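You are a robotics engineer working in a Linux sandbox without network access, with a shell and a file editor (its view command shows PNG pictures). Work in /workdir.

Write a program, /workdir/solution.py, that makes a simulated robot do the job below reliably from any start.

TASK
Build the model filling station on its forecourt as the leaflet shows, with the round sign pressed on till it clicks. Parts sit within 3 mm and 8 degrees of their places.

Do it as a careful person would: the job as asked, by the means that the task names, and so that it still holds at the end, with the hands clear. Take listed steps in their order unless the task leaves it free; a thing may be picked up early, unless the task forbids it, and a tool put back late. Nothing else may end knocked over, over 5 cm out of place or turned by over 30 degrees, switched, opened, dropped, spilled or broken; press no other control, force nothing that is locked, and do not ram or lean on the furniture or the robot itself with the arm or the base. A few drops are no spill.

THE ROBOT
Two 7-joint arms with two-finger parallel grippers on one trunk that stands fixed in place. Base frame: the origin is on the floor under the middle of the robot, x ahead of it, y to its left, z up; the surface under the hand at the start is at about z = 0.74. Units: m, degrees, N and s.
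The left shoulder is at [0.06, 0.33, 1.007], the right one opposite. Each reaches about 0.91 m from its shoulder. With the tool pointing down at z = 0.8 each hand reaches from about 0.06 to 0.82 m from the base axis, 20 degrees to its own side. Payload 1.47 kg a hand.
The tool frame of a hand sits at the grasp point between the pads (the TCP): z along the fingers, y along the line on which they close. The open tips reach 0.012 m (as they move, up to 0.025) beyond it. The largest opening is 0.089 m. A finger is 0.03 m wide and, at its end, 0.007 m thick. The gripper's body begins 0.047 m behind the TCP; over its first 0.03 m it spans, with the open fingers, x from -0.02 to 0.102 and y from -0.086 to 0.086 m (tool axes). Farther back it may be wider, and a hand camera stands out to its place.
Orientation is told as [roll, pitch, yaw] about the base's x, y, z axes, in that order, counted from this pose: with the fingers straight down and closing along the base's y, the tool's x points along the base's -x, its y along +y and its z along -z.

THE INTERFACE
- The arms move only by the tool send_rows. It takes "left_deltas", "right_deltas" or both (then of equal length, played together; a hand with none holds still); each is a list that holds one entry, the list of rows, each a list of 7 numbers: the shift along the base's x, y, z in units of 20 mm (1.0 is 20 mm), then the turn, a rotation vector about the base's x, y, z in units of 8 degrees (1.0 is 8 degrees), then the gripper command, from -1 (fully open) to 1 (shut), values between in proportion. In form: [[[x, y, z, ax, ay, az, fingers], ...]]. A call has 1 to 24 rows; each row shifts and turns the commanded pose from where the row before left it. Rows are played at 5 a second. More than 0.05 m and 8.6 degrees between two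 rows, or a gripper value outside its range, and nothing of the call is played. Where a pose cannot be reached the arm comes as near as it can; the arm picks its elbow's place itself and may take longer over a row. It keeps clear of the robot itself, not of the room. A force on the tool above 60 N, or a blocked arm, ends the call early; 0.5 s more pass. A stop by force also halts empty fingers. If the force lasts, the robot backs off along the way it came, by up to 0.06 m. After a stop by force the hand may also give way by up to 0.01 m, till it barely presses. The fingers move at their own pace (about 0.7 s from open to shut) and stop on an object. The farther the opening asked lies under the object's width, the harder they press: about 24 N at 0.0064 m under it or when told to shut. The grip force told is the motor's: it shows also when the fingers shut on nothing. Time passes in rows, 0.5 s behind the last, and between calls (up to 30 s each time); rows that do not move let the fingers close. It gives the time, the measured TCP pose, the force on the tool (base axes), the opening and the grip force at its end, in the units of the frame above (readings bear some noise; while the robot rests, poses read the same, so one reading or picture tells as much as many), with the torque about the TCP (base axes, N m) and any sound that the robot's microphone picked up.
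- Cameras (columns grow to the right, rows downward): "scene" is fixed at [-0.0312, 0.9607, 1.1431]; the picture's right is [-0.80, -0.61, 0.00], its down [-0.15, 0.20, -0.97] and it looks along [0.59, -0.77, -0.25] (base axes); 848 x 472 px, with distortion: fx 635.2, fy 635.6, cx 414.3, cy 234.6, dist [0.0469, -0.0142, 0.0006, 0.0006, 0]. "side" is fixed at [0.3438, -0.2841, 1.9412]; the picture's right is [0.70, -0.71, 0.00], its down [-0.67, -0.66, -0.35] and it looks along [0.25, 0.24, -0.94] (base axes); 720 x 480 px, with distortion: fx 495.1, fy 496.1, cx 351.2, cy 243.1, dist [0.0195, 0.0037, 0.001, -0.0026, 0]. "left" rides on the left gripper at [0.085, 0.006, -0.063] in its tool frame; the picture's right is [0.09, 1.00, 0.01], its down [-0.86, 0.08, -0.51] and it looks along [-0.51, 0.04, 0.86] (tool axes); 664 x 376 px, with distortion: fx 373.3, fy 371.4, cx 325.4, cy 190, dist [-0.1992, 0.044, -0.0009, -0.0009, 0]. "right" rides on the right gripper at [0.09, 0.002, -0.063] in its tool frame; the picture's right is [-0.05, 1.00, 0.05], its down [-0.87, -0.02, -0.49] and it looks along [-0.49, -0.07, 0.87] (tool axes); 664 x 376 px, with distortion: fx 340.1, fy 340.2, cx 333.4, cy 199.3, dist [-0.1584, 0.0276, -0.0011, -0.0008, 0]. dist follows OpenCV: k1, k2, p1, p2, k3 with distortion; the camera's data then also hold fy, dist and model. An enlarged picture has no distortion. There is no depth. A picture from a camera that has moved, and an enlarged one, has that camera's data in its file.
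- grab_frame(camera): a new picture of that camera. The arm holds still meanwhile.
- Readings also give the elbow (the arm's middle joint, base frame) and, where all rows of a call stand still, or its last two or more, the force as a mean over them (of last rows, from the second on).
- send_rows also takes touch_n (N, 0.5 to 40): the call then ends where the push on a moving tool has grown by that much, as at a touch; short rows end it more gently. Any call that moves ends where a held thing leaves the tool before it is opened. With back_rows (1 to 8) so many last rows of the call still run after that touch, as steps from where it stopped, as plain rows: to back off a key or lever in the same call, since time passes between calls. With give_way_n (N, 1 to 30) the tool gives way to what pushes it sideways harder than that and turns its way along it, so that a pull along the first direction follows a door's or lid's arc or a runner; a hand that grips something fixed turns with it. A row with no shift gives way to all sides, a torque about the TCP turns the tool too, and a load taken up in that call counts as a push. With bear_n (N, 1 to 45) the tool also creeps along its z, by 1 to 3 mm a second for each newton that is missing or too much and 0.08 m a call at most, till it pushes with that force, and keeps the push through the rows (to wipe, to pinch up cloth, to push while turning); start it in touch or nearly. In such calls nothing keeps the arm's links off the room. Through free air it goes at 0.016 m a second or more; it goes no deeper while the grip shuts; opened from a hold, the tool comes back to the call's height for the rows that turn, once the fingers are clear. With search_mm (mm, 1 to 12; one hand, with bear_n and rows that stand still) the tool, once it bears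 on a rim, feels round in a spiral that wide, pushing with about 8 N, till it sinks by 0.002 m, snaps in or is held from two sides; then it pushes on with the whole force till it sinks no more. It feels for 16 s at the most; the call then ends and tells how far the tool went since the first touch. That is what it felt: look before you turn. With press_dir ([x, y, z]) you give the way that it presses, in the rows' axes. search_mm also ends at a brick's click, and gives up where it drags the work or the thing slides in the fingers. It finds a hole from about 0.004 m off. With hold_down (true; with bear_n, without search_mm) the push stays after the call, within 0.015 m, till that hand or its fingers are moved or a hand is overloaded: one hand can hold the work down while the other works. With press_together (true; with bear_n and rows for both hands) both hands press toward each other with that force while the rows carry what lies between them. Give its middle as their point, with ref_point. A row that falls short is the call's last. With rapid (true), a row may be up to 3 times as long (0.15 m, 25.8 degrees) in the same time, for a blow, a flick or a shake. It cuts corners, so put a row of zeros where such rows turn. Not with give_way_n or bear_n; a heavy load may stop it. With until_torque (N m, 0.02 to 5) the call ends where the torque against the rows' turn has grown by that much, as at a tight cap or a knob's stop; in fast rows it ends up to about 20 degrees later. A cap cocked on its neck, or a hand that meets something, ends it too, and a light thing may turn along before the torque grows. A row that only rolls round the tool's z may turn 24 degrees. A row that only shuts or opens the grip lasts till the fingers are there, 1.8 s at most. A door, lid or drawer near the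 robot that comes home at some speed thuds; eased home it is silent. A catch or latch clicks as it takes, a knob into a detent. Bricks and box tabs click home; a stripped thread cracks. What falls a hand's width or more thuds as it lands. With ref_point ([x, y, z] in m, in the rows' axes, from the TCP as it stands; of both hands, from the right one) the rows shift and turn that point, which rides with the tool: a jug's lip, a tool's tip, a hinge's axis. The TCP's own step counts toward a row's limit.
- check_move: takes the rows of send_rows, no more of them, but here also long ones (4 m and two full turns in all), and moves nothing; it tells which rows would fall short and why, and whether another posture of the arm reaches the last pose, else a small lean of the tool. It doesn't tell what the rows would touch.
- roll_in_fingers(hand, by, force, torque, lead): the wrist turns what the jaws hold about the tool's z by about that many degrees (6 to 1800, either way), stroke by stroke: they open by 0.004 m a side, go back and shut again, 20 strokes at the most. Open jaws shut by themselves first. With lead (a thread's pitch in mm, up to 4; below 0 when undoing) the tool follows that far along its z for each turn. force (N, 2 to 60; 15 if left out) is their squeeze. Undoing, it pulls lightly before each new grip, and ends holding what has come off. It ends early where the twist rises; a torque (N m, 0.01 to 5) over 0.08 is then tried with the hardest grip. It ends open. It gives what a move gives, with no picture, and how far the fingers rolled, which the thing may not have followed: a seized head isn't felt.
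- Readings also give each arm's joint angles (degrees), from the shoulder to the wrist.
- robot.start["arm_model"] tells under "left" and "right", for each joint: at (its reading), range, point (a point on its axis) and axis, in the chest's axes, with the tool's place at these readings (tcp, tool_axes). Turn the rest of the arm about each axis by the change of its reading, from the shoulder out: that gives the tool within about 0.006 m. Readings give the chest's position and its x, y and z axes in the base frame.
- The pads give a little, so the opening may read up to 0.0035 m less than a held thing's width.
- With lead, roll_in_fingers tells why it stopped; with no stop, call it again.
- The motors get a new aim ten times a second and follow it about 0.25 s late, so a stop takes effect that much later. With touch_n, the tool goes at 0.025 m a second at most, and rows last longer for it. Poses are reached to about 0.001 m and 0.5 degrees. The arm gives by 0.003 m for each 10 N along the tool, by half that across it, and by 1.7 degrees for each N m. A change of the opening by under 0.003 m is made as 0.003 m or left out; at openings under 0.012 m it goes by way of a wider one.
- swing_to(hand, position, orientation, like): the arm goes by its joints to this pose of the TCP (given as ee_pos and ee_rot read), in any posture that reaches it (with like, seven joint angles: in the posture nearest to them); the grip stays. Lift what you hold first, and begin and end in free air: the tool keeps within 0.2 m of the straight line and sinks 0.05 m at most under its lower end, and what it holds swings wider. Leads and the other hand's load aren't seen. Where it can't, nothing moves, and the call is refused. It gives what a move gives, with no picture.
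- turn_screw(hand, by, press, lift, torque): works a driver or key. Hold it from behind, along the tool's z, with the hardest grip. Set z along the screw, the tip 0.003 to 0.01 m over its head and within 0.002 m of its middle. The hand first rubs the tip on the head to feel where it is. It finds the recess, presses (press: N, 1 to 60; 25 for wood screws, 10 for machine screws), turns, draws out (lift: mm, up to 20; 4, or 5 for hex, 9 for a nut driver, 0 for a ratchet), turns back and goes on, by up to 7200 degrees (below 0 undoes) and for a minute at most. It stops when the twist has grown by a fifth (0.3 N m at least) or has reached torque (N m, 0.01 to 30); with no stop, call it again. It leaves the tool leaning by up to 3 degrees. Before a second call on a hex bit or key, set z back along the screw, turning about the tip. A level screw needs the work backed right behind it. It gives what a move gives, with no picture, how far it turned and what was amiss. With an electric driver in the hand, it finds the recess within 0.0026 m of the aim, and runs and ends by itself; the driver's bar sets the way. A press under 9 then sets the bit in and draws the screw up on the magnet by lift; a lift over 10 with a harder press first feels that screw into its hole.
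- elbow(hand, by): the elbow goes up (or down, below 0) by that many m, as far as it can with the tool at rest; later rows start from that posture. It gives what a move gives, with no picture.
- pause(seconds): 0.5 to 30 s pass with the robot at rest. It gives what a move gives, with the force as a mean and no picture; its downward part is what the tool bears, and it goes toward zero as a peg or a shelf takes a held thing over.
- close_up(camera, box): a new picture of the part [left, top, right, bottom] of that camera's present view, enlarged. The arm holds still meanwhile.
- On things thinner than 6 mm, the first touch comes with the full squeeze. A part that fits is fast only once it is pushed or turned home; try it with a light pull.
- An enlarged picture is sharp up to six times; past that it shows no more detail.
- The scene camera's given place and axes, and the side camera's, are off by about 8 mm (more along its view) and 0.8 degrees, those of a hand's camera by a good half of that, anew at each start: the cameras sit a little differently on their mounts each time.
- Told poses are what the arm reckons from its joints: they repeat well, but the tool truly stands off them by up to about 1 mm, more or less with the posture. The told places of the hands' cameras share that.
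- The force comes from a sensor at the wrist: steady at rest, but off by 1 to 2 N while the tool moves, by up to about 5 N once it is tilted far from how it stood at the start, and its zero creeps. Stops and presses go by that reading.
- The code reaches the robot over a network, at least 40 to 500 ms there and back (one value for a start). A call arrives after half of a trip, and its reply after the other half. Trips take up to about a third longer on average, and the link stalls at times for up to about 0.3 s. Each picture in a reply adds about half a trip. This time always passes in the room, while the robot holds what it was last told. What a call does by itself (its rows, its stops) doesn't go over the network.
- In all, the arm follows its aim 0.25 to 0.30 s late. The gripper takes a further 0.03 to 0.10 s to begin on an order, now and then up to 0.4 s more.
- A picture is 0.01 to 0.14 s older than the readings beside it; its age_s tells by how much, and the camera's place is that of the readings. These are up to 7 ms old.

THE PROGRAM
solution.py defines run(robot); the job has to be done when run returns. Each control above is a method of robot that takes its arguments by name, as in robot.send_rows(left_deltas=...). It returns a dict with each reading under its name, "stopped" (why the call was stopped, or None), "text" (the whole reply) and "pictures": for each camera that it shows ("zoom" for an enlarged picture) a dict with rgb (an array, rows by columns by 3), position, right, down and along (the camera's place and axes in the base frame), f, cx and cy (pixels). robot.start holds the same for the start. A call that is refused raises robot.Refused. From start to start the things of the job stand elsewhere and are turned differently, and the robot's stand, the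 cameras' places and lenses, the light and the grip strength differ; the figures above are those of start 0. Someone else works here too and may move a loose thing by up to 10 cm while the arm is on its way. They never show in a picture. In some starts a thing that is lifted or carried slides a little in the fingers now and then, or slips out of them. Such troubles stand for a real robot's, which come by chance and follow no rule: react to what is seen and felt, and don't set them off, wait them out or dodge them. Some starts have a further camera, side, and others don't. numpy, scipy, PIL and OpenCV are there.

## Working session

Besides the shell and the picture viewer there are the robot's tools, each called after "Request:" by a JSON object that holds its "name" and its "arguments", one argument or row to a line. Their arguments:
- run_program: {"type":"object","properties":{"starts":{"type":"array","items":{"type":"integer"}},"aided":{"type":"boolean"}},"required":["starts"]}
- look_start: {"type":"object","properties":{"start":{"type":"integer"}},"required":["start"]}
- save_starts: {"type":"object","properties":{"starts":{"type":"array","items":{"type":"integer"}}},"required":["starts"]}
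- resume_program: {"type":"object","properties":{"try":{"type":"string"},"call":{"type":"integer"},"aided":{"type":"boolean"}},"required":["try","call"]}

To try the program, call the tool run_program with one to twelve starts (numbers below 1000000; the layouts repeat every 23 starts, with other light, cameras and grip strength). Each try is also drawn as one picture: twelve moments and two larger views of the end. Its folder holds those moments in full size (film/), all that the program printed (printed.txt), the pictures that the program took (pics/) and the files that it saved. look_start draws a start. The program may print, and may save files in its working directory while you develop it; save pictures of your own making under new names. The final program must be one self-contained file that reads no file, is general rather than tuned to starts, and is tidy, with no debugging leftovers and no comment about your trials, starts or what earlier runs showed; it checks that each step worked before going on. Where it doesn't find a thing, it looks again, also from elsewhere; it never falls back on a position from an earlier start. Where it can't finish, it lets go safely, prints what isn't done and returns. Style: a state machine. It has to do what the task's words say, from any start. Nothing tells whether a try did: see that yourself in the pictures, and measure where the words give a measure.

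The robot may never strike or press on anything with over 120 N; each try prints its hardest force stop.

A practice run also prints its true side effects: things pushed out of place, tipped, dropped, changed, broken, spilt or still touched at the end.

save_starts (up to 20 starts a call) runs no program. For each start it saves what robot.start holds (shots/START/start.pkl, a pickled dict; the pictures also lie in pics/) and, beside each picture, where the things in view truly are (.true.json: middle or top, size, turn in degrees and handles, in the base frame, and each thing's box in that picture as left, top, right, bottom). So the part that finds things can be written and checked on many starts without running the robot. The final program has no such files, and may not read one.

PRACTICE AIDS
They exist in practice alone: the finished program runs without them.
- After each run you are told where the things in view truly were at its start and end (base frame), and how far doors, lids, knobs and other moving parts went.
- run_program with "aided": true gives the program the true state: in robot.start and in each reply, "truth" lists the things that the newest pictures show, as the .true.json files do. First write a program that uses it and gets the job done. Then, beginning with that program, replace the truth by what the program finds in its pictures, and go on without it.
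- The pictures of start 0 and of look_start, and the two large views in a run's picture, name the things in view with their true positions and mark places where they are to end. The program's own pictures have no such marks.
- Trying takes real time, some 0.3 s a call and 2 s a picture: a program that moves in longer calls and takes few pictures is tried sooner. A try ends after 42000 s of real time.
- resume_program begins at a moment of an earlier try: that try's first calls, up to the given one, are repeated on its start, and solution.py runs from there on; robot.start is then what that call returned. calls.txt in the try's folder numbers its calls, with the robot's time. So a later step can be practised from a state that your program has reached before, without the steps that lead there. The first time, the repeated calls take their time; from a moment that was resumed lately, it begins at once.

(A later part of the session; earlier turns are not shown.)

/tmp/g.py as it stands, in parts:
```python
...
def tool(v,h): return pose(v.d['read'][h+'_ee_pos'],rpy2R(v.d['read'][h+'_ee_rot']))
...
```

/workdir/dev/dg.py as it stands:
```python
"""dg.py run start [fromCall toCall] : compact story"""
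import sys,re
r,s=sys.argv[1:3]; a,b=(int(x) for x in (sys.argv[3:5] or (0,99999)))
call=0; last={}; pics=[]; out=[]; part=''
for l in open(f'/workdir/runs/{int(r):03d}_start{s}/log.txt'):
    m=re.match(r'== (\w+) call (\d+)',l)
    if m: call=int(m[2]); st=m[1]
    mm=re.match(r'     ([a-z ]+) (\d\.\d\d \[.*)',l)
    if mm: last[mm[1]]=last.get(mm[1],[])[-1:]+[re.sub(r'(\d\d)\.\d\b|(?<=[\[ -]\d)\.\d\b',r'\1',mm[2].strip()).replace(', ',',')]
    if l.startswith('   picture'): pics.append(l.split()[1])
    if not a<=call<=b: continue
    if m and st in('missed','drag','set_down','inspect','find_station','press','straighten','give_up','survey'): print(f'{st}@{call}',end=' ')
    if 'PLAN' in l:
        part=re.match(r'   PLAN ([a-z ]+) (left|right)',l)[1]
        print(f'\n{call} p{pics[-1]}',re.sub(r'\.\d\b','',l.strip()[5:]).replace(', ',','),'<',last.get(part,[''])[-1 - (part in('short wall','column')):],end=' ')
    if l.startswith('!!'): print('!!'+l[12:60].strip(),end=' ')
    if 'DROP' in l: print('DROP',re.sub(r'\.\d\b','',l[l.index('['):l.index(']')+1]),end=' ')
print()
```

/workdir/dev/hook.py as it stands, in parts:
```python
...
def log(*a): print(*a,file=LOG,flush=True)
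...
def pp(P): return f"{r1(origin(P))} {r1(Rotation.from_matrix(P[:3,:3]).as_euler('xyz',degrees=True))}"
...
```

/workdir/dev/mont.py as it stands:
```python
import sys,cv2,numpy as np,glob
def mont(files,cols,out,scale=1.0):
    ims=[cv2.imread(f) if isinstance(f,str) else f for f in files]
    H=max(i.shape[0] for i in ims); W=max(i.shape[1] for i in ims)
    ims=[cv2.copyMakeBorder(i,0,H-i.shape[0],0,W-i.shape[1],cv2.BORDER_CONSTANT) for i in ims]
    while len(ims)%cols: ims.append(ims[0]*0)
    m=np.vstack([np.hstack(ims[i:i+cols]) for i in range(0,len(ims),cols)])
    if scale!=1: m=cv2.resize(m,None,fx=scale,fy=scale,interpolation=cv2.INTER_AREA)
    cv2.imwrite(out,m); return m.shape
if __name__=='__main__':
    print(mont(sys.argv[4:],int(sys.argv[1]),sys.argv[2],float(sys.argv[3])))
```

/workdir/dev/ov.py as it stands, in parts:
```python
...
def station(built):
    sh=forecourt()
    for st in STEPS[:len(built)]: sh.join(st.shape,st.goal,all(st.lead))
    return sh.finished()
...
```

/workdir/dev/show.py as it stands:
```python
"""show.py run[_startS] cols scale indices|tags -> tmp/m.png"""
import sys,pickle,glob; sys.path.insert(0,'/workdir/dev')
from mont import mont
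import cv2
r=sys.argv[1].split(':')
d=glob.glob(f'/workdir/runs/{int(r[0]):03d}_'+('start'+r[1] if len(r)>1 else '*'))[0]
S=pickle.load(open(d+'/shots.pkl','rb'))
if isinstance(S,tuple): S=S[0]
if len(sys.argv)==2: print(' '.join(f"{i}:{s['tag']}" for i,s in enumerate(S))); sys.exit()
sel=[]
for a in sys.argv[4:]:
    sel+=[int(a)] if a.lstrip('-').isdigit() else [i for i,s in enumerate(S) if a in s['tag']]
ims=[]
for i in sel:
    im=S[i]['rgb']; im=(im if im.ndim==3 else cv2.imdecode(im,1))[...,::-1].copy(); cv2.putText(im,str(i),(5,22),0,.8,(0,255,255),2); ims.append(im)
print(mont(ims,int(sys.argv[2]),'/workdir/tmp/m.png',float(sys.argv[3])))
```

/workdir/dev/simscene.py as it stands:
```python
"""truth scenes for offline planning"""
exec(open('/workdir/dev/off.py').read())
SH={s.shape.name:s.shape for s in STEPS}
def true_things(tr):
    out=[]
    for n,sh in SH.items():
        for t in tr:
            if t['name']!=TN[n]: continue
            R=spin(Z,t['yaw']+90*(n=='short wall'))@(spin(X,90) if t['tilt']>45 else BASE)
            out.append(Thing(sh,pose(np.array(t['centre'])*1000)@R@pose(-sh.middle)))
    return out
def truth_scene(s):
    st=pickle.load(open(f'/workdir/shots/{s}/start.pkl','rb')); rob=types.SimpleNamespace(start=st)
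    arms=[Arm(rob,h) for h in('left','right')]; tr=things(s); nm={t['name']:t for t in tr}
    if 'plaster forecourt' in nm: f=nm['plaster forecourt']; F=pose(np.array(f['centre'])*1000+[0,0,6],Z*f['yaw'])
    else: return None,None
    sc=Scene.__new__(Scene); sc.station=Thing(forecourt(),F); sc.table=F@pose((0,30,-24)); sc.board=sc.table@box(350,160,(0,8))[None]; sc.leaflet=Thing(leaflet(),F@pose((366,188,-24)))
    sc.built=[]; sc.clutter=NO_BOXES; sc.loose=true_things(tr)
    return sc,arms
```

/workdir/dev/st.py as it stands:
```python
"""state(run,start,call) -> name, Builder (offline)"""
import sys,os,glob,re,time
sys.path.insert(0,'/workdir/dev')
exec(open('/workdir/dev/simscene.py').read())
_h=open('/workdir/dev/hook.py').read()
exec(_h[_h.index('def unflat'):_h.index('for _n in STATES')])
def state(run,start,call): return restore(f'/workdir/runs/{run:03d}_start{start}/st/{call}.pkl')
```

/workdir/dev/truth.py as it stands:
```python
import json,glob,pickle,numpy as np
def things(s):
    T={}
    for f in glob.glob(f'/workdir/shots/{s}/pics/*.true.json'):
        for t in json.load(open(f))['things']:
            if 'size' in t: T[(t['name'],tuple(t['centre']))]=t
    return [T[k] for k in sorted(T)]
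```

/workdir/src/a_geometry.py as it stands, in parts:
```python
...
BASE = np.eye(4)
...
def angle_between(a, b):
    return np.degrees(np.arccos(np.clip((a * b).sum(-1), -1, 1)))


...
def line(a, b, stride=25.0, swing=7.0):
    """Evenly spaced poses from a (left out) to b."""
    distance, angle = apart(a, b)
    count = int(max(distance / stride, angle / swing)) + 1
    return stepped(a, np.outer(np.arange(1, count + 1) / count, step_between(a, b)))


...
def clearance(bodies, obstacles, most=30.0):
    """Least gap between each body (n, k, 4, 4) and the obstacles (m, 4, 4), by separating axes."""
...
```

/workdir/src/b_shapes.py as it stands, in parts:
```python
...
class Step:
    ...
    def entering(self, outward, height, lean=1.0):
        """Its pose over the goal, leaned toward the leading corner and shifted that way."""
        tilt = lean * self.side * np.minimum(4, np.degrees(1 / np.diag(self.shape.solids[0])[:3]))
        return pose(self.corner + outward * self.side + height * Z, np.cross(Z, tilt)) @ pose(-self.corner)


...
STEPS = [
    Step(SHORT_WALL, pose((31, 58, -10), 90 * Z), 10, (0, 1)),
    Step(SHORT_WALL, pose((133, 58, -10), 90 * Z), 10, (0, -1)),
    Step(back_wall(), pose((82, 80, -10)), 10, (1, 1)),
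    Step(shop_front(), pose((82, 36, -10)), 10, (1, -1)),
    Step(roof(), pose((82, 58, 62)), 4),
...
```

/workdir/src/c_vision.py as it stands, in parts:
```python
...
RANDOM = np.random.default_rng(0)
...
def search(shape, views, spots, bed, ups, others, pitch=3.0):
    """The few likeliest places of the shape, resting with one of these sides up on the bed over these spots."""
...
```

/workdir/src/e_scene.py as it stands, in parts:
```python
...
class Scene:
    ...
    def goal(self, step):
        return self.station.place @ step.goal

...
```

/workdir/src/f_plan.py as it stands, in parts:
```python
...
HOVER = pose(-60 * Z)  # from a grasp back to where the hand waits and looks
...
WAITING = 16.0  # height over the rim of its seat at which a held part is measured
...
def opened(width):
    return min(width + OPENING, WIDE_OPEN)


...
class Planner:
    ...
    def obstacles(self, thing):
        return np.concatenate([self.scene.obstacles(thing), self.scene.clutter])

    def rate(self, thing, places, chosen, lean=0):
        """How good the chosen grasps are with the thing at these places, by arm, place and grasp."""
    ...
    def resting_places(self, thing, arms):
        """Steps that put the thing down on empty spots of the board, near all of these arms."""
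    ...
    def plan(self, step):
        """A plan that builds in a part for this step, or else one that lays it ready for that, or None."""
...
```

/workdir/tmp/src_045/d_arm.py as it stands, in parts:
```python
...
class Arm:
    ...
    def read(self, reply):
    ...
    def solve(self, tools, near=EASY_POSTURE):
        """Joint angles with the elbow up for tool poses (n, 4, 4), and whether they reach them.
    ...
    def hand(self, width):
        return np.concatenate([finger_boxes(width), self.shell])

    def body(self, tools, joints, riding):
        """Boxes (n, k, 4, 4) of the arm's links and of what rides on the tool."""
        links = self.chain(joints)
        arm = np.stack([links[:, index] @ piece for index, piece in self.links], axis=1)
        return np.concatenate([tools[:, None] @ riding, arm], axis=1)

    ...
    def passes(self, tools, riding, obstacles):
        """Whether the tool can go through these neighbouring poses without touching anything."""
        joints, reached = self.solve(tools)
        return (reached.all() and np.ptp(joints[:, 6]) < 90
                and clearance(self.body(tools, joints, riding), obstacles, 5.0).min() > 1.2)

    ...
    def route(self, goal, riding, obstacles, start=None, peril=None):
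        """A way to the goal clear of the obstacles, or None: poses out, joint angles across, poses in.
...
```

View /workdir/tmp/m.png

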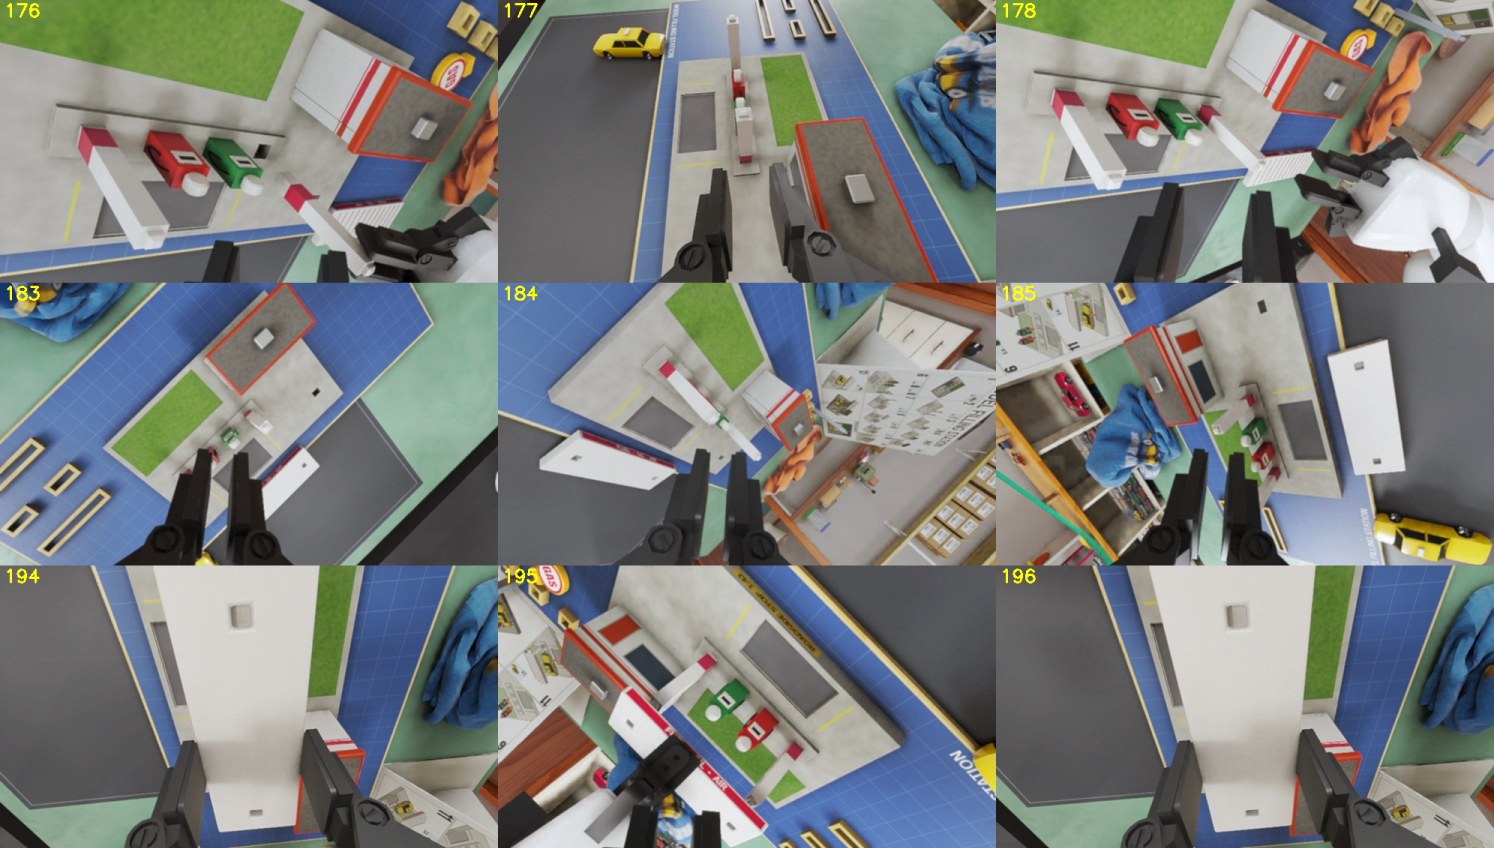

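```bash
cd /workdir && python3 dev/dg.py 49 1031 380 800 | cut -c1-260; ls runs/049_start1031/st | sort -n | tr '\n' ' '; cat dev/off.py | head -70
```

```text
388 p99 roof right w57 tilt 16/10 [-31,0,29] [180,-10,0] STAGE < ['0.85 [737,-67,759] [13,0,80]'] !!there is no place to set the roof down') !!there is no place to set the roof down') !!there is no place to set the roof down') !!there is no place to set the ro
449 p116 roof right w57 tilt 10/10 [-14,-0,27] [180,-10,0] < ['0.77 [730,-283,741] [0,0,83]'] 
479 p124 red pump right w20 tilt 30/30 [0,3,67] [180,-30,-90] < ['0.45 [692,164,740] [-0,-0,150]'] 
518 p132 green pump left w20 tilt 20/20 [0,-1,67] [180,-20,-90] < ['0.61 [689,257,741] [-0,0,138]'] DROP [158, -2, 27] !!dropped green pump') survey@546 
568 p143 green pump left w20 tilt 9/10 [-0,22,24] [0,-80,90] STAGE < ['0.72 [745,165,748] [90,0,103]'] 
597 p149 green pump left w20 tilt 10/10 [-0,22,24] [0,-80,90] STAGE < ['0.72 [739,195,748] [90,0,83]'] 
632 p155 green pump left w20 tilt 0/0 [-0,22,29] [90,90,0] STAGE < ['0.71 [695,275,748] [89,-0,173]'] 
663 p161 green pump left w20 tilt 0/0 [-0,22,29] [90,90,0] STAGE < ['0.71 [682,279,748] [89,-0,143]'] 
693 p167 green pump left w20 tilt 1/0 [-0,22,29] [90,90,0] STAGE < ['0.61 [576,-107,748] [89,1,-96]'] 
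727 p173 green pump left w20 tilt 1/0 [-0,22,29] [90,90,0] STAGE < ['0.59 [755,213,748] [90,0,-96]'] 
758 p179 green pump left w20 tilt 1/0 [-0,22,29] [90,90,0] STAGE < ['0.69 [719,285,747] [89,-0,-126]'] 
48.pkl 80.pkl 86.pkl 94.pkl 96.pkl 100.pkl 116.pkl 123.pkl 132.pkl 135.pkl 152.pkl 161.pkl 172.pkl 176.pkl 187.pkl 197.pkl 208.pkl 215.pkl 230.pkl 239.pkl 252.pkl 254.pkl 258.pkl 277.pkl 286.pkl 294.pkl 297.pkl 312.pkl 321.pkl 330.pkl 334.pkl 350.pkl 358.pkl 366.pkl 368.pkl 372.pkl 388.pkl 395.pkl 405.pkl 408.pkl 412.pkl 413.pkl 416.pkl 417.pkl 420.pkl 421.pkl 422.pkl 423.pkl 426.pkl 431.pkl 449.pkl 456.pkl 466.pkl 469.pkl 479.pkl 489.pkl 501.pkl 503.pkl 518.pkl 527.pkl 540.pkl 542.pkl 546.pkl 568.pkl 577.pkl 586.pkl 588.pkl 597.pkl 606.pkl 617.pkl 621.pkl 632.pkl 641.pkl 649.pkl 651.pkl 663.pkl 671.pkl 679.pkl 684.pkl 693.pkl 701.pkl 712.pkl 715.pkl 727.pkl 736.pkl 744.pkl 746.pkl 758.pkl 768.pkl """offline helpers"""
import sys,glob,pickle,time,types; sys.path.insert(0,'/workdir/dev')
exec(''.join(open(f).read() for f in sorted(glob.glob('/workdir/src/*.py'))))
from truth import things
from mont import mont
np.set_printoptions(suppress=True,linewidth=200)
def load(run,gains=None):
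    S,tr=pickle.load(open(run+'/shots.pkl','rb'))[:2]
    arms={h:types.SimpleNamespace(correction=np.eye(4),side=h,gains=np.array(gains or [1,1,1.])) for h in('left','right')}; V=[]
    for s in S:
        a=arms[s['side']]; a.tool=s['tool']; a.width=s['width']
        v=View(s,a,s.get('depth',(s['position'][2]*1000-770)/-s['along'][2])); v.tag=s['tag']; v.rgb=s['rgb']; V.append(v)
    return V,tr,arms
def draw(v,items,others=NO_BOXES,k=1):
    im=cv2.resize(v.rgb[...,::-1],None,fx=k,fy=k).copy()
    for sh,P in items:
        _,seen,shown=v.facing(P,sh.edges); shown&=v.unhidden(sh,P,sh.edges,others)
        for u in v.pixels(seen[shown]):
            if abs(u).max()<1e4: cv2.circle(im,(int(((u[0]+.5)*k-.5)*16),int(((u[1]+.5)*k-.5)*16)),12,(0,255,0),-1,cv2.LINE_AA,4)
    return im
def pp(P): return f"{np.round(origin(P),1)} {np.round(Rotation.from_matrix(P[:3,:3]).as_euler('xyz',degrees=True),1)}"
def grid2(x,y,z,p): return np.stack(np.meshgrid(np.arange(*x,p),np.arange(*y,p),[z]),-1).reshape(-1,3).astype(float)
TN={'short wall':'short shop wall','long wall':'long shop wall','shop front':'shop front','roof':'shop roof','red pump':'red fuel pump','green pump':'green fuel pump','column':'canopy column','canopy':'station canopy','pole':'sign pole','sign':'round sign','taxi':'model taxi'}
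def err(sh,P,tr):
    c=carry(P,sh.middle)[0]; T=[t for t in tr if t['name']==TN[sh.name]]
    if not T: return 'notruth'
    t=min(T,key=lambda t:norm(np.array(t['centre'])*1000-c)); yaw=np.degrees(np.arctan2(P[1,0],P[0,0])); per=360/len(sh.twins)
    if sh.name=='sign': per=180
    d=c-np.array(t['centre'])*1000; a=(yaw+90*(sh.name=='short wall')-t['yaw']+per/2)%per-per/2
    return ('ok ' if norm(d)<3.5 and abs(a)<5 else 'BAD')+f"{np.round(d,1)} {a:.0f} t{t['tilt']}"

GAINS={0:[205,187,171],10:[210,197,179],13:[196,192,175],19:[194,182,170],2:[216,193,177],9:[189,181,178]}
GAINS={k:list(np.mean(v)/np.array(v)) for k,v in GAINS.items()}

def load2(run):
    S,tr,calls,start=pickle.load(open(glob.glob('/workdir/runs/'+run)[0]+'/shots.pkl','rb'))
    for s in S:
        if s['rgb'].ndim<3: s['rgb']=cv2.imdecode(s['rgb'],1)
    class L(dict):
        def __missing__(d,i):
            s=S[i]; a=types.SimpleNamespace(offset=s.get('offset',0*Z),correction=s['correction'],side=s['side'],gains=s['gains'],tool=s['tool'],width=s['width'])
            v=d[i]=View(s,a,s['depth']); v.tag=s['tag']; v.n=i; return v
    return L(),S,tr,calls,start
def trueF(tr):
    f=[t for t in tr if t['name']=='plaster forecourt'][0]; return pose(np.array(f['centre'])*1000+[0,0,6],Z*f['yaw'])
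```

```bash
cd /workdir && export OMP_NUM_THREADS=1 && cat > tmp/q1.py <<'E'
exec(open('/workdir/dev/st.py').read())
for c in (568,632,693):
    n,B=state(49,1031,c); P=B.planner; sc=B.scene; step=sc.due; th=B.plan.thing
    g=P.grasps[step.shape]; every=np.arange(len(g.merits))
    put=P.rate(th,sc.goal(step)[None],every); tak=P.rate(th,th.place@step.shape.twins,every)
    print(c,pp(sc.station.place),'goal',pp(sc.goal(step)),'thing',pp(inv(sc.station.place)@th.place))
    for a in (0,1):
        okp=np.isfinite(put[a,0]); okt=np.isfinite(tak[a]).any(0)
        tl=angle_between(g.tools[:,:3,2],-Z)
        print(' arm',a,'put',okp.sum(),[(w,np.unique(tl[okp&(g.widths==w)].round())) for w in (14,20)],'take',okt.sum(),[(w,np.unique(tl[okt&(g.widths==w)].round())) for w in (14,20)],'both',(okp&okt).sum())
    rests=P.resting_places(th,[B.arms[0]]); places=np.array([sc.goal(r) for r in rests])
    print(' rests',len(rests),'upright',(places[:,2,2]>.9).sum())
    first=np.argsort(-(tak.max((0,1))+g.merits)+RANDOM.normal(0,.5,len(every)))[:80]; print(' first tilts',np.unique(tl[first].round(),return_counts=True))
    d=P.rate(th,places,first); print(' down upright',np.isfinite(d[:,places[:,2,2]>.9]).sum())
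n,B=state(49,1031,408); P=B.planner; sc=B.scene; pl=B.plan
print(n,pp(pl.grasp),pp(pl.arm.tool),pl.step in STEPS)
for c in (412,413,416):
  n,B=state(49,1031,c); P=B.planner; sc=B.scene; pl=B.plan
  print(n,pp(pl.grasp),pp(pl.arm.tool),pl.step in STEPS,len(P.resting_places(pl.thing,[pl.arm])))
E
python3 tmp/q1.py; grep -n -A32 '== take call 39' runs/049_start1031/log.txt | cut -c1-200
```

```text
653:== take call 399 real 1430
654-   #400 t903.0 send_rows r 1  F [-0.2, 1.3, 0.2] w 66.8  
655-   #401 t907.1 send_rows r 16 {'touch_n': 4} F [0.3, 0.9, -0.4] w 66.8  
656-   #402 t908.2 send_rows r 1  F [0.2, 0.8, -0.1] w 66.8  
657-   #403 t909.3 send_rows r 1  F [0.0, 1.1, 0.0] w 66.8  
658-   #404 t911.1 send_rows r 1  F [-0.2, 1.1, -0.1] w 57.6  
659-   #405 t913.2 send_rows r 6  F [0.1, 0.8, -1.0] w 57.6  
660-== bring call 405 real 1442
661-   #406 t914.9 swing_to r 0  dj 3 dp 0.3 w 57.6  
662-   #407 t916.4 swing_to r 0  dj 1 dp 2.6 w 57.6  
663-   #408 t918.9 send_rows r 4 {'touch_n': 6} F [0.0, 0.8, -0.7] w 57.6  
664-== aim call 408 real 1449
665-   picture 101 right
666-   #410 t921.5 swing_to l 0  dj 4 dp 1.2 w 18.0  
667-   #411 t924.1 swing_to l 0  dj 1 dp 1.8 w 18.0  
668-   picture 102 left
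669-   locate roof [101, 102] 0.78 [0.9, 0.0, -0.8] [4.1, 0.9, 0.7]
670-   locate roof [101, 102] 0.78 [0.9, 0.0, -0.8] [4.1, 0.9, 0.7]
671-   reconcile [0.1, 0.0, 0.1] [0.1, -0.2, 0.0]
672-!! Trouble('there is no place to set the roof down')
673-== recover call 412 real 1458
674-   #413 t926.8 send_rows r 1  off [2.9, 2.1, 17.1] [4.2, -0.8, 0.1] F [0.9, 0.3, -0.7] w 57.6  
675-== retry call 413 real 1461
676-== aim call 413 real 1461
677-   picture 103 right
678-   #415 t929.5 swing_to l 0  dj 0 dp 0.7 w 18.0  
679-   picture 104 left
680-   locate roof [103, 104] 0.78 [0.1, 0.7, -0.5] [-0.2, 0.2, -0.0]
681-   locate roof [103, 104] 0.77 [0.3, 0.6, -0.3] [-0.7, -0.7, 0.1]
682-   reconcile [-0.0, 0.1, 0.2] [0.1, -0.3, 0.0]
683-!! Trouble('there is no place to set the roof down')
684-== recover call 416 real 1468
685-   #417 t932.4 send_rows r 1  off [2.8, 1.3, 17.4] [4.1, -0.7, 0.1] F [0.8, 0.2, -0.5] w 57.6  Traceback (most recent call last):
  File "/workdir/tmp/q1.py", line 3, in <module>
    n,B=state(49,1031,c); P=B.planner; sc=B.scene; step=sc.due; th=B.plan.thing
                                                                   ^^^^^^^^^^^^
AttributeError: 'NoneType' object has no attribute 'thing'
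```

```bash
cd /workdir && export OMP_NUM_THREADS=1 && cat > tmp/q1.py <<'E'
exec(open('/workdir/dev/st.py').read())
for c in (577,641,701):
    n,B=state(49,1031,c); P=B.planner; sc=B.scene; step=sc.due; th=B.plan.thing
    g=P.grasps[step.shape]; every=np.arange(len(g.merits))
    put=P.rate(th,sc.goal(step)[None],every); tak=P.rate(th,th.place@step.shape.twins,every)
    print(c,pp(sc.station.place),'goal',pp(sc.goal(step)),'thing',pp(inv(sc.station.place)@th.place))
    for a in (0,1):
        okp=np.isfinite(put[a,0]); okt=np.isfinite(tak[a]).any(0)
        tl=angle_between(g.tools[:,:3,2],-Z)
        print(' arm',a,'put',okp.sum(),[(w,np.unique(tl[okp&(g.widths==w)].round())) for w in (14,20)],'take',okt.sum(),[(w,np.unique(tl[okt&(g.widths==w)].round())) for w in (14,20)],'both',(okp&okt).sum())
    rests=P.resting_places(th,[B.arms[0]]); places=np.array([sc.goal(r) for r in rests])
    print(' rests',len(rests),'upright',(places[:,2,2]>.9).sum())
    first=np.argsort(-(tak.max((0,1))+g.merits)+RANDOM.normal(0,.5,len(every)))[:80]; print(' first tilts',np.unique(tl[first].round(),return_counts=True))
    d=P.rate(th,places,first); print(' down upright',np.isfinite(d[:,places[:,2,2]>.9]).sum())
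E
python3 tmp/q1.py; python3 dev/dg.py 49 1028 150 210 | cut -c1-300;  awk '/== aim call 1[78]/,/== retry/' runs/049_start1028/log.txt | head -24 | cut -c1-170
```

```text
577 [710.6 -22.5 757.2] [ 0.   0.  83.4] goal [720.2 -43.8 753.2] [ 0.   0.  83.4] thing [191.1 -13.1  -9.1] [90.6  0.2 20.2]
 arm 0 put 10 [(14, array([], dtype=float64)), (20, array([10., 20., 30., 40.]))] take 38 [(14, array([], dtype=float64)), (20, array([ 90., 100., 110., 120.]))] both 0
 arm 1 put 157 [(14, array([ 0., 10., 20., 30., 40., 50., 60., 70., 80.])), (20, array([ 0., 10., 20., 30., 40.]))] take 0 [(14, array([], dtype=float64)), (20, array([], dtype=float64))] both 0
 rests 216 upright 72
 first tilts (array([ 90., 100., 110., 120., 170., 180.]), array([ 2, 12, 16,  8, 34,  8]))
 down upright 0
641 [710.6 -22.5 757.2] [ 0.   0.  83.4] goal [720.2 -43.8 753.2] [ 0.   0.  83.4] thing [294.4  49.6  -9.3] [89.9 -0.2 90. ]
 arm 0 put 10 [(14, array([], dtype=float64)), (20, array([10., 20., 30., 40.]))] take 128 [(14, array([], dtype=float64)), (20, array([ 60.,  70.,  80.,  90., 100., 110., 120., 130., 140.]))] both 0
 arm 1 put 157 [(14, array([ 0., 10., 20., 30., 40., 50., 60., 70., 80.])), (20, array([ 0., 10., 20., 30., 40.]))] take 0 [(14, array([], dtype=float64)), (20, array([], dtype=float64))] both 0
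 rests 216 upright 72
 first tilts (array([ 60.,  70.,  80.,  90., 100., 110., 120.]), array([ 2, 10, 14, 23, 19, 10,  2]))
 down upright 0
701 [710.6 -22.5 757.2] [ 0.   0.  83.4] goal [720.2 -43.8 753.2] [ 0.   0.  83.4] thing [-100.2  123.1   -9.2] [  89.6    1.  -179.3]
 arm 0 put 10 [(14, array([], dtype=float64)), (20, array([10., 20., 30., 40.]))] take 56 [(14, array([], dtype=float64)), (20, array([ 70.,  80.,  90., 100., 110.]))] both 0
 arm 1 put 157 [(14, array([ 0., 10., 20., 30., 40., 50., 60., 70., 80.])), (20, array([ 0., 10., 20., 30., 40.]))] take 94 [(14, array([], dtype=float64)), (20, array([ 70.,  80.,  90., 100., 110., 120., 130.]))] both 0
 rests 216 upright 72
 first tilts (array([ 70.,  80.,  90., 100., 110., 120., 130.]), array([ 1,  8, 19, 15, 18, 15,  4]))
 down upright 0

163 p47 short wall left w8 tilt 27/40 [26,0,62] [0,-50,0] STAGE < ['0.78 [716,1,789] [172,-77,-0]', '0.81 [717,0,788] [173,-77,-1]'] !!stopped in row 4 (left hand): the force on the t !!there is no place to set the short wall down') !!there is no place to set the short wall down') !!there is no plac
== aim call 187 real 753
   picture 49 left
   locate short wall [49] 0.12 [0.1, 0.3, -1.0] [-0.1, -0.1, 0.2]
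   locate short wall [49] 0.13 [4.9, 0.2, -2.5] [0.0, -2.7, 0.0]
   locate short wall [49] 0.02 [13.1, -0.1, -0.8] [-0.1, -8.3, -0.1]
   locate short wall [49] 0.08 [12.1, 0.1, -16.9] [-0.3, 0.9, -0.0]
   locate short wall [49] 0.12 [-2.9, 0.2, -1.6] [-0.1, 4.3, 0.0]
   locate short wall [49] 0.12 [-0.8, 0.1, -2.9] [-0.0, 0.5, 0.0]
   locate short wall [49] 0.12 [0.6, 0.2, -3.0] [-0.1, 0.5, 0.1]
   locate short wall [49] 0.12 [2.3, 0.2, -3.6] [-0.0, -3.8, 0.1]
   locate short wall [49] 0.17 [5.2, 0.1, -4.6] [0.1, -3.0, -0.0]
   locate short wall [49] 0.22 [8.0, 0.1, -5.9] [0.2, -6.6, -0.2]
   locate short wall [49] 0.18 [3.3, 0.1, -10.0] [0.2, -0.7, -0.1]
   locate short wall [49] 0.11 [7.9, 0.2, -11.7] [0.1, 6.2, -0.3]
   locate short wall [49] 0.12 [8.3, 0.1, -12.1] [-0.0, -9.2, -0.4]
   reconcile [0.0, 0.0, -0.1] [0.0, -0.0, -0.1]
== bring call 188 real 755
   #189 t376.1 send_rows l 4  F [0.1, 0.0, -0.1] w 9.6  
   #190 t377.4 swing_to l 0  dj 1 dp 0.3 w 9.6  
   #191 t379.9 send_rows l 4 {'touch_n': 6} F [-0.1, -0.3, 0.6] w 9.6 stopped in row 4 (left hand): the force on the tool changed by as much as was asked; the commanded p
!! Trouble("stopped in row 4 (left hand): the force on the tool changed by as much as was asked; the commanded pose now lies on the row's line, as far along as the tool g
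== recover call 191 real 763
   #192 t380.7 send_rows l 1  off [5.1, 0.0, 14.9] [-0.1, -0.0, -0.1] F [0.3, 0.0, -0.4] w 9.6  
== retry call 192 real 764
```

```bash
cd /workdir && export OMP_NUM_THREADS=1 && cat > tmp/q1.py <<'E'
exec(open('/workdir/dev/st.py').read())
for s in (1031,1028,1029):
    L=open(f'/workdir/runs/049_start{s}/log.txt').read(); c=int(re.search(r"no place to set.*\n== recover call (\d+)",L)[1])
    n,B=state(49,s,c); P=B.planner; sc=B.scene; pl=B.plan; arm=pl.arm
    rests=P.resting_places(pl.thing,[arm]); print(s,c,pp(pl.grasp),len(rests),'w',pl.width,'carried',pp(inv(sc.station.place)@B.carried))
    cnt=np.zeros(4,int); obstacles=np.concatenate([P.obstacles(pl.thing),sc.floor]); shut=arm.hand(pl.width); loaded=np.concatenate([shut,inv(pl.grasp)@pl.thing.shape.solids])
    print(' gap now',clearance(arm.body(arm.tool[None],arm.joints[None],loaded),obstacles),arm.joints)
    for step in rests[::3]:
        goal=sc.goal(step); tools=goal@np.array([step.entering(10,WAITING),step.entering(0,0),BASE])@pl.grasp
        a=arm.solve(tools)[1].all(); b=a and arm.passes(tools,shut,obstacles); c_=b and arm.passes(line(tools[-1]@HOVER,tools[-1],12),arm.hand(opened(pl.width)),obstacles)
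        d=c_ and arm.route(tools[0],loaded,obstacles,start=arm.tool) is not None
        cnt+=np.array([a,b,c_,d],int)
    print(cnt)
E
python3 tmp/q1.py; cat dev/mc.py | head -60; cat src/a_geometry.py | sed -n 20,190p
```

```text
1031 412 [-32.5   2.7  28.5] [169.8  -9.2   0.6] 144 w 57.6 carried [-256.8  -49.     1.2] [ 4.2 -0.8  0.1]
 gap now [15.74619634] [ -2.1  45.1   1.3  83.9  12.1  44.6 -92.3]
[24  0  0  0]
1028 196 [ 6.   0.7 68.1] [ -0.2 -67.9  -0.5] 216 w 9.6 carried [-270.6  -31.9   29. ] [-174.6  -84.5  174.2]
 gap now [15.88141159] [  4.4  26.2  -1.8 112.  -23.   44.3 108.2]
[1 0 0 0]
1029 1232 [-0.3  0.5 22.9] [-180.    -0.5    0.3] 144 w 54.1 carried [-40.4 -12.7 107.3] [-0.   0.2 -0.1]
 gap now [16.53891337] [ 37.2  45.8  -1.2  61.1   0.6  73.3 126.4]
[34  0  0  0]
"""mc.py starts... : plan whole job offline from saved starts"""
import sys; A=sys.argv[1:]
exec(open('/workdir/dev/st.py').read())
_,B0=restore('/workdir/runs/036_start65/st/543.pkl',planner=False)
HEAPS=inv(B0.scene.station.place)@B0.scene.clutter[norm(B0.scene.clutter[:,:3,0],axis=1).round()==20]
def scene_of(s):
    st=pickle.load(open(f'/workdir/shots/{s}/start.pkl','rb')); rob=types.SimpleNamespace(start=st)
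    arms=[Arm(rob,h) for h in('left','right')]; tr=things(s); nm={t['name']:t for t in tr}
    for k,off in (('plaster forecourt',(0,0,-6)),('blue project board',(0,29.5,-14)),('model filling station leaflet',(366,285,108))):
        if k in nm: f=nm[k]; F=pose(np.array(f['centre'])*1000,Z*f['yaw'])@pose(-np.array(off)); break
    else: return None,None
    sc=Scene.__new__(Scene); sc.loose=true_things(tr); F[2,3]=np.median([origin(t.place)[2] for t in sc.loose if 'wall' in t.shape.name])+16
    sc.station=Thing(forecourt(),F); sc.table=F@pose((0,30,-24)); sc.board=sc.table@box(350,160,(0,8))[None]; sc.leaflet=Thing(leaflet(),F@pose((366,188,-24)))
    sc.built=[]; sc.clutter=np.concatenate([sc.table@holders(),F@HEAPS])
    for a in arms: a.tool=a.home; a.joints=a.solve(a.home[None])[0][0]
    return sc,arms
if __name__=='__main__':
  for s in map(int,A):
    sc,arms=scene_of(s)
    if sc is None: continue
    P=Planner(arms,sc); out=[]; t0=time.time()
    for step in STEPS:
        for k in range(4):
            try: p=P.plan(step)
            except Trouble: out.append(step.shape.name[:6]+':FAIL'); th=[t for t in sc.loose if t.shape is step.shape][0]; break
            tl=lambda Q:round(angle_between((Q@p.grasp)[:3,2],-Z)); th=p.thing
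            if p.lean or p.step is not step or (max(tl(th.place),tl(sc.goal(p.step)))>42 and not step.clicks): out.append(f"{step.shape.name[:4]}:{p.arm.side[0]}{p.width:.0f}/{tl(th.place)}/{tl(sc.goal(p.step))}"+(f"L{p.lean}" if p.lean else "")+('' if p.step is step else 'S'))
            if p.step is step: break
            th.place=sc.goal(p.step)
        sc.loose.remove(th); sc.set_built(sc.built+[step])
    print(s,s%23,f'{time.time()-t0:.0f}s',' '.join(out),flush=True)

class Trouble(Exception):
    """A step did not work out."""


# ---------------------------------------------------------------------------- geometry

X, Y, Z = np.eye(3)
CUBE = np.array(list(itertools.product((-1.0, 1.0), repeat=3)))
BASE = np.eye(4)
NO_BOXES = np.zeros((0, 4, 4))


def unit(vectors):
    return vectors / np.maximum(norm(vectors, axis=-1, keepdims=True), 1e-9)


def pose(at=(0, 0, 0), turn=(0, 0, 0)):
    """The pose with this position and rotation vector."""
    at, turn = np.broadcast_arrays(np.asarray(at, float), np.asarray(turn, float))
    rotation = Rotation.from_rotvec(np.radians(turn).reshape(-1, 3)).as_matrix()
    result = np.tile(np.eye(4), at.shape[:-1] + (1, 1))
    result[..., :3, :3] = rotation.reshape(at.shape + (3,))
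    result[..., :3, 3] = at
    return result


def spin(axis, angles):
    return pose(turn=np.multiply.outer(angles, axis))


def frame(metres, axes):
    """The pose that a reading gives as a position and three axes."""
    return pose(1000 * np.array(metres),
                Rotation.from_matrix(np.transpose(axes)).as_rotvec(degrees=True))


def levelled(place):
    return pose(origin(place), Z * np.degrees(np.arctan2(place[1, 0], place[0, 0])))


def angle_between(a, b):
    return np.degrees(np.arccos(np.clip((a * b).sum(-1), -1, 1)))


def origin(poses):
    return poses[..., :3, 3]


def turn_of(poses):
    turns = Rotation.from_matrix(poses[..., :3, :3].reshape(-1, 3, 3)).as_rotvec(degrees=True)
    return turns.reshape(poses.shape[:-2] + (3,))


def rotate(poses, vectors):
    return vectors @ np.swapaxes(poses[..., :3, :3], -1, -2)


def carry(poses, points):
    """Where points (n, 3) given in these poses lie outside them."""
    return rotate(poses, np.atleast_2d(points)) + origin(poses)[..., None, :]


def step_between(a, b):
    """Shift and turn, in the outer axes, from pose a to pose b."""
    return np.concatenate([origin(b) - origin(a), turn_of(b @ inv(a))], axis=-1)


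def stepped(poses, steps):
    """The poses shifted, and turned about their own origins, in the outer axes."""
    steps = np.asarray(steps, float)
    return pose(origin(poses) + steps[..., :3], steps[..., 3:]) @ pose(-origin(poses)) @ poses


def apart(a, b):
    """Distance and angle between poses."""
    step = step_between(a, b)
    return norm(step[..., :3], axis=-1), norm(step[..., 3:], axis=-1)


def line(a, b, stride=25.0, swing=7.0):
    """Evenly spaced poses from a (left out) to b."""
    distance, angle = apart(a, b)
    count = int(max(distance / stride, angle / swing)) + 1
    return stepped(a, np.outer(np.arange(1, count + 1) / count, step_between(a, b)))


def lattice(xs, ys, zs):
    return np.stack(np.meshgrid(xs, ys, zs), axis=-1).reshape(-1, 3).astype(float)


def box(x, y, z):
    """The box with these (low, high) bounds; a single number stands for (-it, it)."""
    low, high = np.transpose([bound if np.ndim(bound) else (-bound, bound) for bound in (x, y, z)])
    return pose((low + high) / 2) @ np.diag([*np.abs(high - low) / 2, 1])


def grown(boxes, margin):
    size = norm(boxes[..., :3, :3], axis=-2)
    return boxes * np.concatenate([1 + margin / size, np.ones_like(size[..., :1])], axis=-1)[..., None, :]


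def inside(points, boxes):
    """Which of the points lie in one of the boxes."""
    return (np.abs(carry(inv(boxes), points)).max(-1) < 1).any(0)


def corners(boxes):
    return carry(boxes, CUBE).reshape(boxes.shape[:-3] + (-1, 3))


def clearance(bodies, obstacles, most=30.0):
    """Least gap between each body (n, k, 4, 4) and the obstacles (m, 4, 4), by separating axes."""
    result = np.full(len(bodies), most)
    if not len(bodies) or not len(obstacles):
        return result
    if bodies[..., 0, 0].size * (len(obstacles) + 20) > 300000:
        return np.concatenate([clearance(half, obstacles, most) for half in np.array_split(bodies, 2)])
    size = norm(obstacles[:, :3, :3], axis=1)
    into = inv(obstacles / np.c_[size, np.ones(len(size))][:, None])
    centres = np.einsum("mij,nkj->nkmi", into[:, :3], bodies[..., 3], optimize=True)
    radius = norm(bodies[..., :3, :3], axis=(-2, -1))
    n, k, m = np.nonzero((np.abs(centres) - size).max(-1) - radius[..., None] < most)
    sides = np.swapaxes(into[m, :3, :3] @ bodies[n, k, :3, :3], 1, 2)
    crossed = np.cross(sides[:, :, None], np.eye(3)).reshape(-1, 9, 3)
    axes = unit(np.concatenate([np.broadcast_to(np.eye(3), sides.shape), sides, crossed], axis=1))
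    gaps = (np.abs(axes @ centres[n, k, m, :, None])[..., 0]
            - np.abs(axes @ np.swapaxes(sides, 1, 2)).sum(-1) - (np.abs(axes) @ size[m, :, None])[..., 0])
    np.minimum.at(result, n, np.where(norm(axes, axis=-1) > 0.5, gaps, -np.inf).max(-1))
    return result


def grounded(points, bed):
    """The points, let down onto the topmost of these boxes."""
    def cells(points):
        return np.int32(points[..., :2] / 2 + [100, 500])

    heights = np.zeros((1000, 1000))
    for piece in sorted(carry(bed, CUBE), key=lambda piece: piece[:, 2].max()):
        cv2.fillConvexPoly(heights, cv2.convexHull(cells(piece)), piece[:, 2].max())
    cell = cells(points).clip(0, 999)
    return np.concatenate([points[..., :2], heights[cell[..., 1:], cell[..., :1]]], axis=-1)


def bedded(places, outline, bed):
    """The level places, let down and tipped till a slab within these corners rests on the boxes."""
    low, high = outline.min(0) + 2.5, outline.max(0) - 2.5
    sole = lattice(*[np.linspace(low[k], high[k], min(int((high - low)[k] / 7) + 2, 9)) for k in (0, 1)], [0])
    axes = rotate(spin(Z, np.arange(0, 360, 30)), X)
    tips = pose(turn=[0 * Z, *np.multiply.outer([4, 8, 13, 19, 26, 35], axes).reshape(-1, 3)])
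    rises, result = np.float32(sole @ tips[:, 2, :3].T), places.copy()
    for batch in np.array_split(result, len(result) // 1000 + 1):
        under = np.float32(grounded(carry(batch, sole), bed)[..., 2])
        batch[:, 2, 3], uneven = under[:, 0], np.ptp(under, axis=1) > 0
        heights = (under[uneven, :, None] - rises).max(1)
        batch[uneven, 2, 3] = heights.min(1)
        batch[uneven] = batch[uneven] @ tips[heights.argmin(1)]
    return result


def hidden(eye, points, boxes):
    """Which points have one of the boxes between them and the eye."""
    into = inv(boxes)
    begin = carry(into, eye[None])
    along = carry(into, points + unit(eye - points)) - begin + 1e-12
    near, far = (-1 - begin) / along, (1 - begin) / along
    enter, leave = np.minimum(near, far).max(-1), np.maximum(near, far).min(-1)
    return ((enter < leave) & (enter < 1) & (enter > 0)).any(0)
```

```bash
cd /workdir && export OMP_NUM_THREADS=1 && python3 dev/dg.py 49 1027 220 460 | cut -c1-300; grep -n -B14 '== drag call 287' runs/049_start1027/log.txt | grep -v '#' | cut -c1-170; cat dev/ov.py
```

```text
233 p61 long wall left w8 tilt 30/30 [-8,-0,62] [180,-30,0] < ['0.83 [675,296,754] [-0,-0,88]'] DROP [-256, 42, 14] !!dropped long wall') !!stopped (left hand): the held thing left the too survey@261 drag@287 !!there is no way to get at the long wall') survey@289 
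328 p91 long wall left w8 tilt 41/60 [47,0,30] [0,-30,0] STAGE < ['0.30 [615,349,830] [-147,2,72]'] !!the long wall is not to be seen') survey@352 drag@403 !!there is no way to get at the long wall') survey@405 
445 p133 long wall left w8 tilt 5/30 [-8,-0,62] [180,-30,0] < ['0.47 [772,274,776] [-1,24,80]'] 
458 p137 long wall left w8 tilt 2/0 [-11,-0,85] [180,0,0] STAGE < ['0.36 [777,323,754] [2,0,88]'] 
449-     long wall 0.58 [779.6, 294.3, 754.2] [-0.1, 0.0, -91.1]
450-   offsets [0.0, 0.2, 0.2]
451-   cal ['[3.9, 0.2, -2.4] [-0.1, -0.2, -0.0]', '[-0.1, 2.5, 2.7] [0.0, 0.7, -0.0]'] [619.5, 35.9, 769.4] [0.0, 0.0, -91.3] leaflet [364.2, 191.4, -23.9] [0.0, 0.0, -0
452-== choose call 280 real 1075
454-   picture 70 left
456-   picture 71 left
459-   picture 72 left
460-   review 12s missing [] 
461-     shop front 0.90 [687.4, 245.3, 767.4] [85.8, 4.0, 45.7] 
462-     long wall 0.29 [779.7, 294.7, 830.4] [-179.8, -0.2, 88.6]
463:== drag call 287 real 1126
"""ov.py run:start cols scale pic-indices... : overlays of the locate calls -> tmp/m.png"""
import sys; A=sys.argv[1:]
exec(open('/workdir/dev/simscene.py').read())
r,s=A[0].split(':'); V,S,tr,calls,start=load2(f'{int(r):03d}_start{s}')
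def station(built):
    sh=forecourt()
    for st in STEPS[:len(built)]: sh.join(st.shape,st.goal,all(st.lead))
    return sh.finished()
ims=[]
for n in map(int,A[3:]):
    v=V[n]; items={}; told=v.told; im=None
    for c in calls:
        for k,t in c[4]:
            if k==n and (c[1] not in items or c[8]>items[c[1]][8]+.06): items[c[1]]=c+(t,)
    im=v.rgb[...,::-1].copy()
    for name,c in items.items():
        v.told=c[10]; sh=station(c[2]) if name=='forecourt' else SH[name]; P=c[9]
        _,seen,shown=v.facing(P,sh.edges); shown&=v.unhidden(sh,P,sh.edges,c[6])
        for u in v.pixels(seen[shown]):
            if abs(u).max()<1e4: cv2.circle(im,(int(u[0]*16),int(u[1]*16)),16,(255,0,255) if name=='forecourt' else (0,255,0),-1,cv2.LINE_AA,4)
    cv2.putText(im,str(n),(5,22),0,.8,(0,255,255),2); ims.append(im)
print(mont(ims,int(A[1]),'/workdir/tmp/m.png',float(A[2])))
```

```bash
cd /workdir && export OMP_NUM_THREADS=1 && python3 dev/show.py 49:1027 3 0.75 70 71 72; sed -n 425,449p runs/049_start1027/log.txt | grep -v '#' | cut -c1-170
```

```text
(283, 1494, 3)
   picture 65 left
   picture 66 left
   locate forecourt [63, 64, 65, 66] 0.80 [0.3, 0.1, 0.2] [-0.0, -0.0, -0.1]
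   picture 67 left
   picture 68 left
   picture 69 left
   review 10s missing ['long wall'] 
     canopy 0.67 [465.1, -241.3, 752.3] [-1.8, -4.7, 21.5] 
     shop front 0.67 [779.9, 294.6, 754.3] [0.2, 0.2, -91.1] 
     roof 0.77 [542.9, 361.9, 753.7] [-0.1, 0.7, 70.3] 
     red pump 0.65 [645.4, -192.4, 754.6] [-1.2, 0.6, 36.7] 
     green pump 0.44 [665.8, -213.2, 754.0] [-0.4, 1.1, 46.1]
   review 54s missing [] 
     canopy 0.67 [465.1, -241.3, 752.3] [-1.8, -4.7, 21.5] 
     roof 0.77 [542.9, 361.9, 753.7] [-0.0, 0.7, 70.3] 
     red pump 0.64 [645.4, -192.5, 754.6] [-1.4, 0.8, 36.7] 
     green pump 0.44 [665.8, -213.3, 753.9] [-0.4, 1.1, 46.2] 
     shop front 0.85 [687.4, 245.2, 768.1] [86.2, 3.8, 45.7] 
     long wall 0.58 [779.6, 294.3, 754.2] [-0.1, 0.0, -91.1]
```

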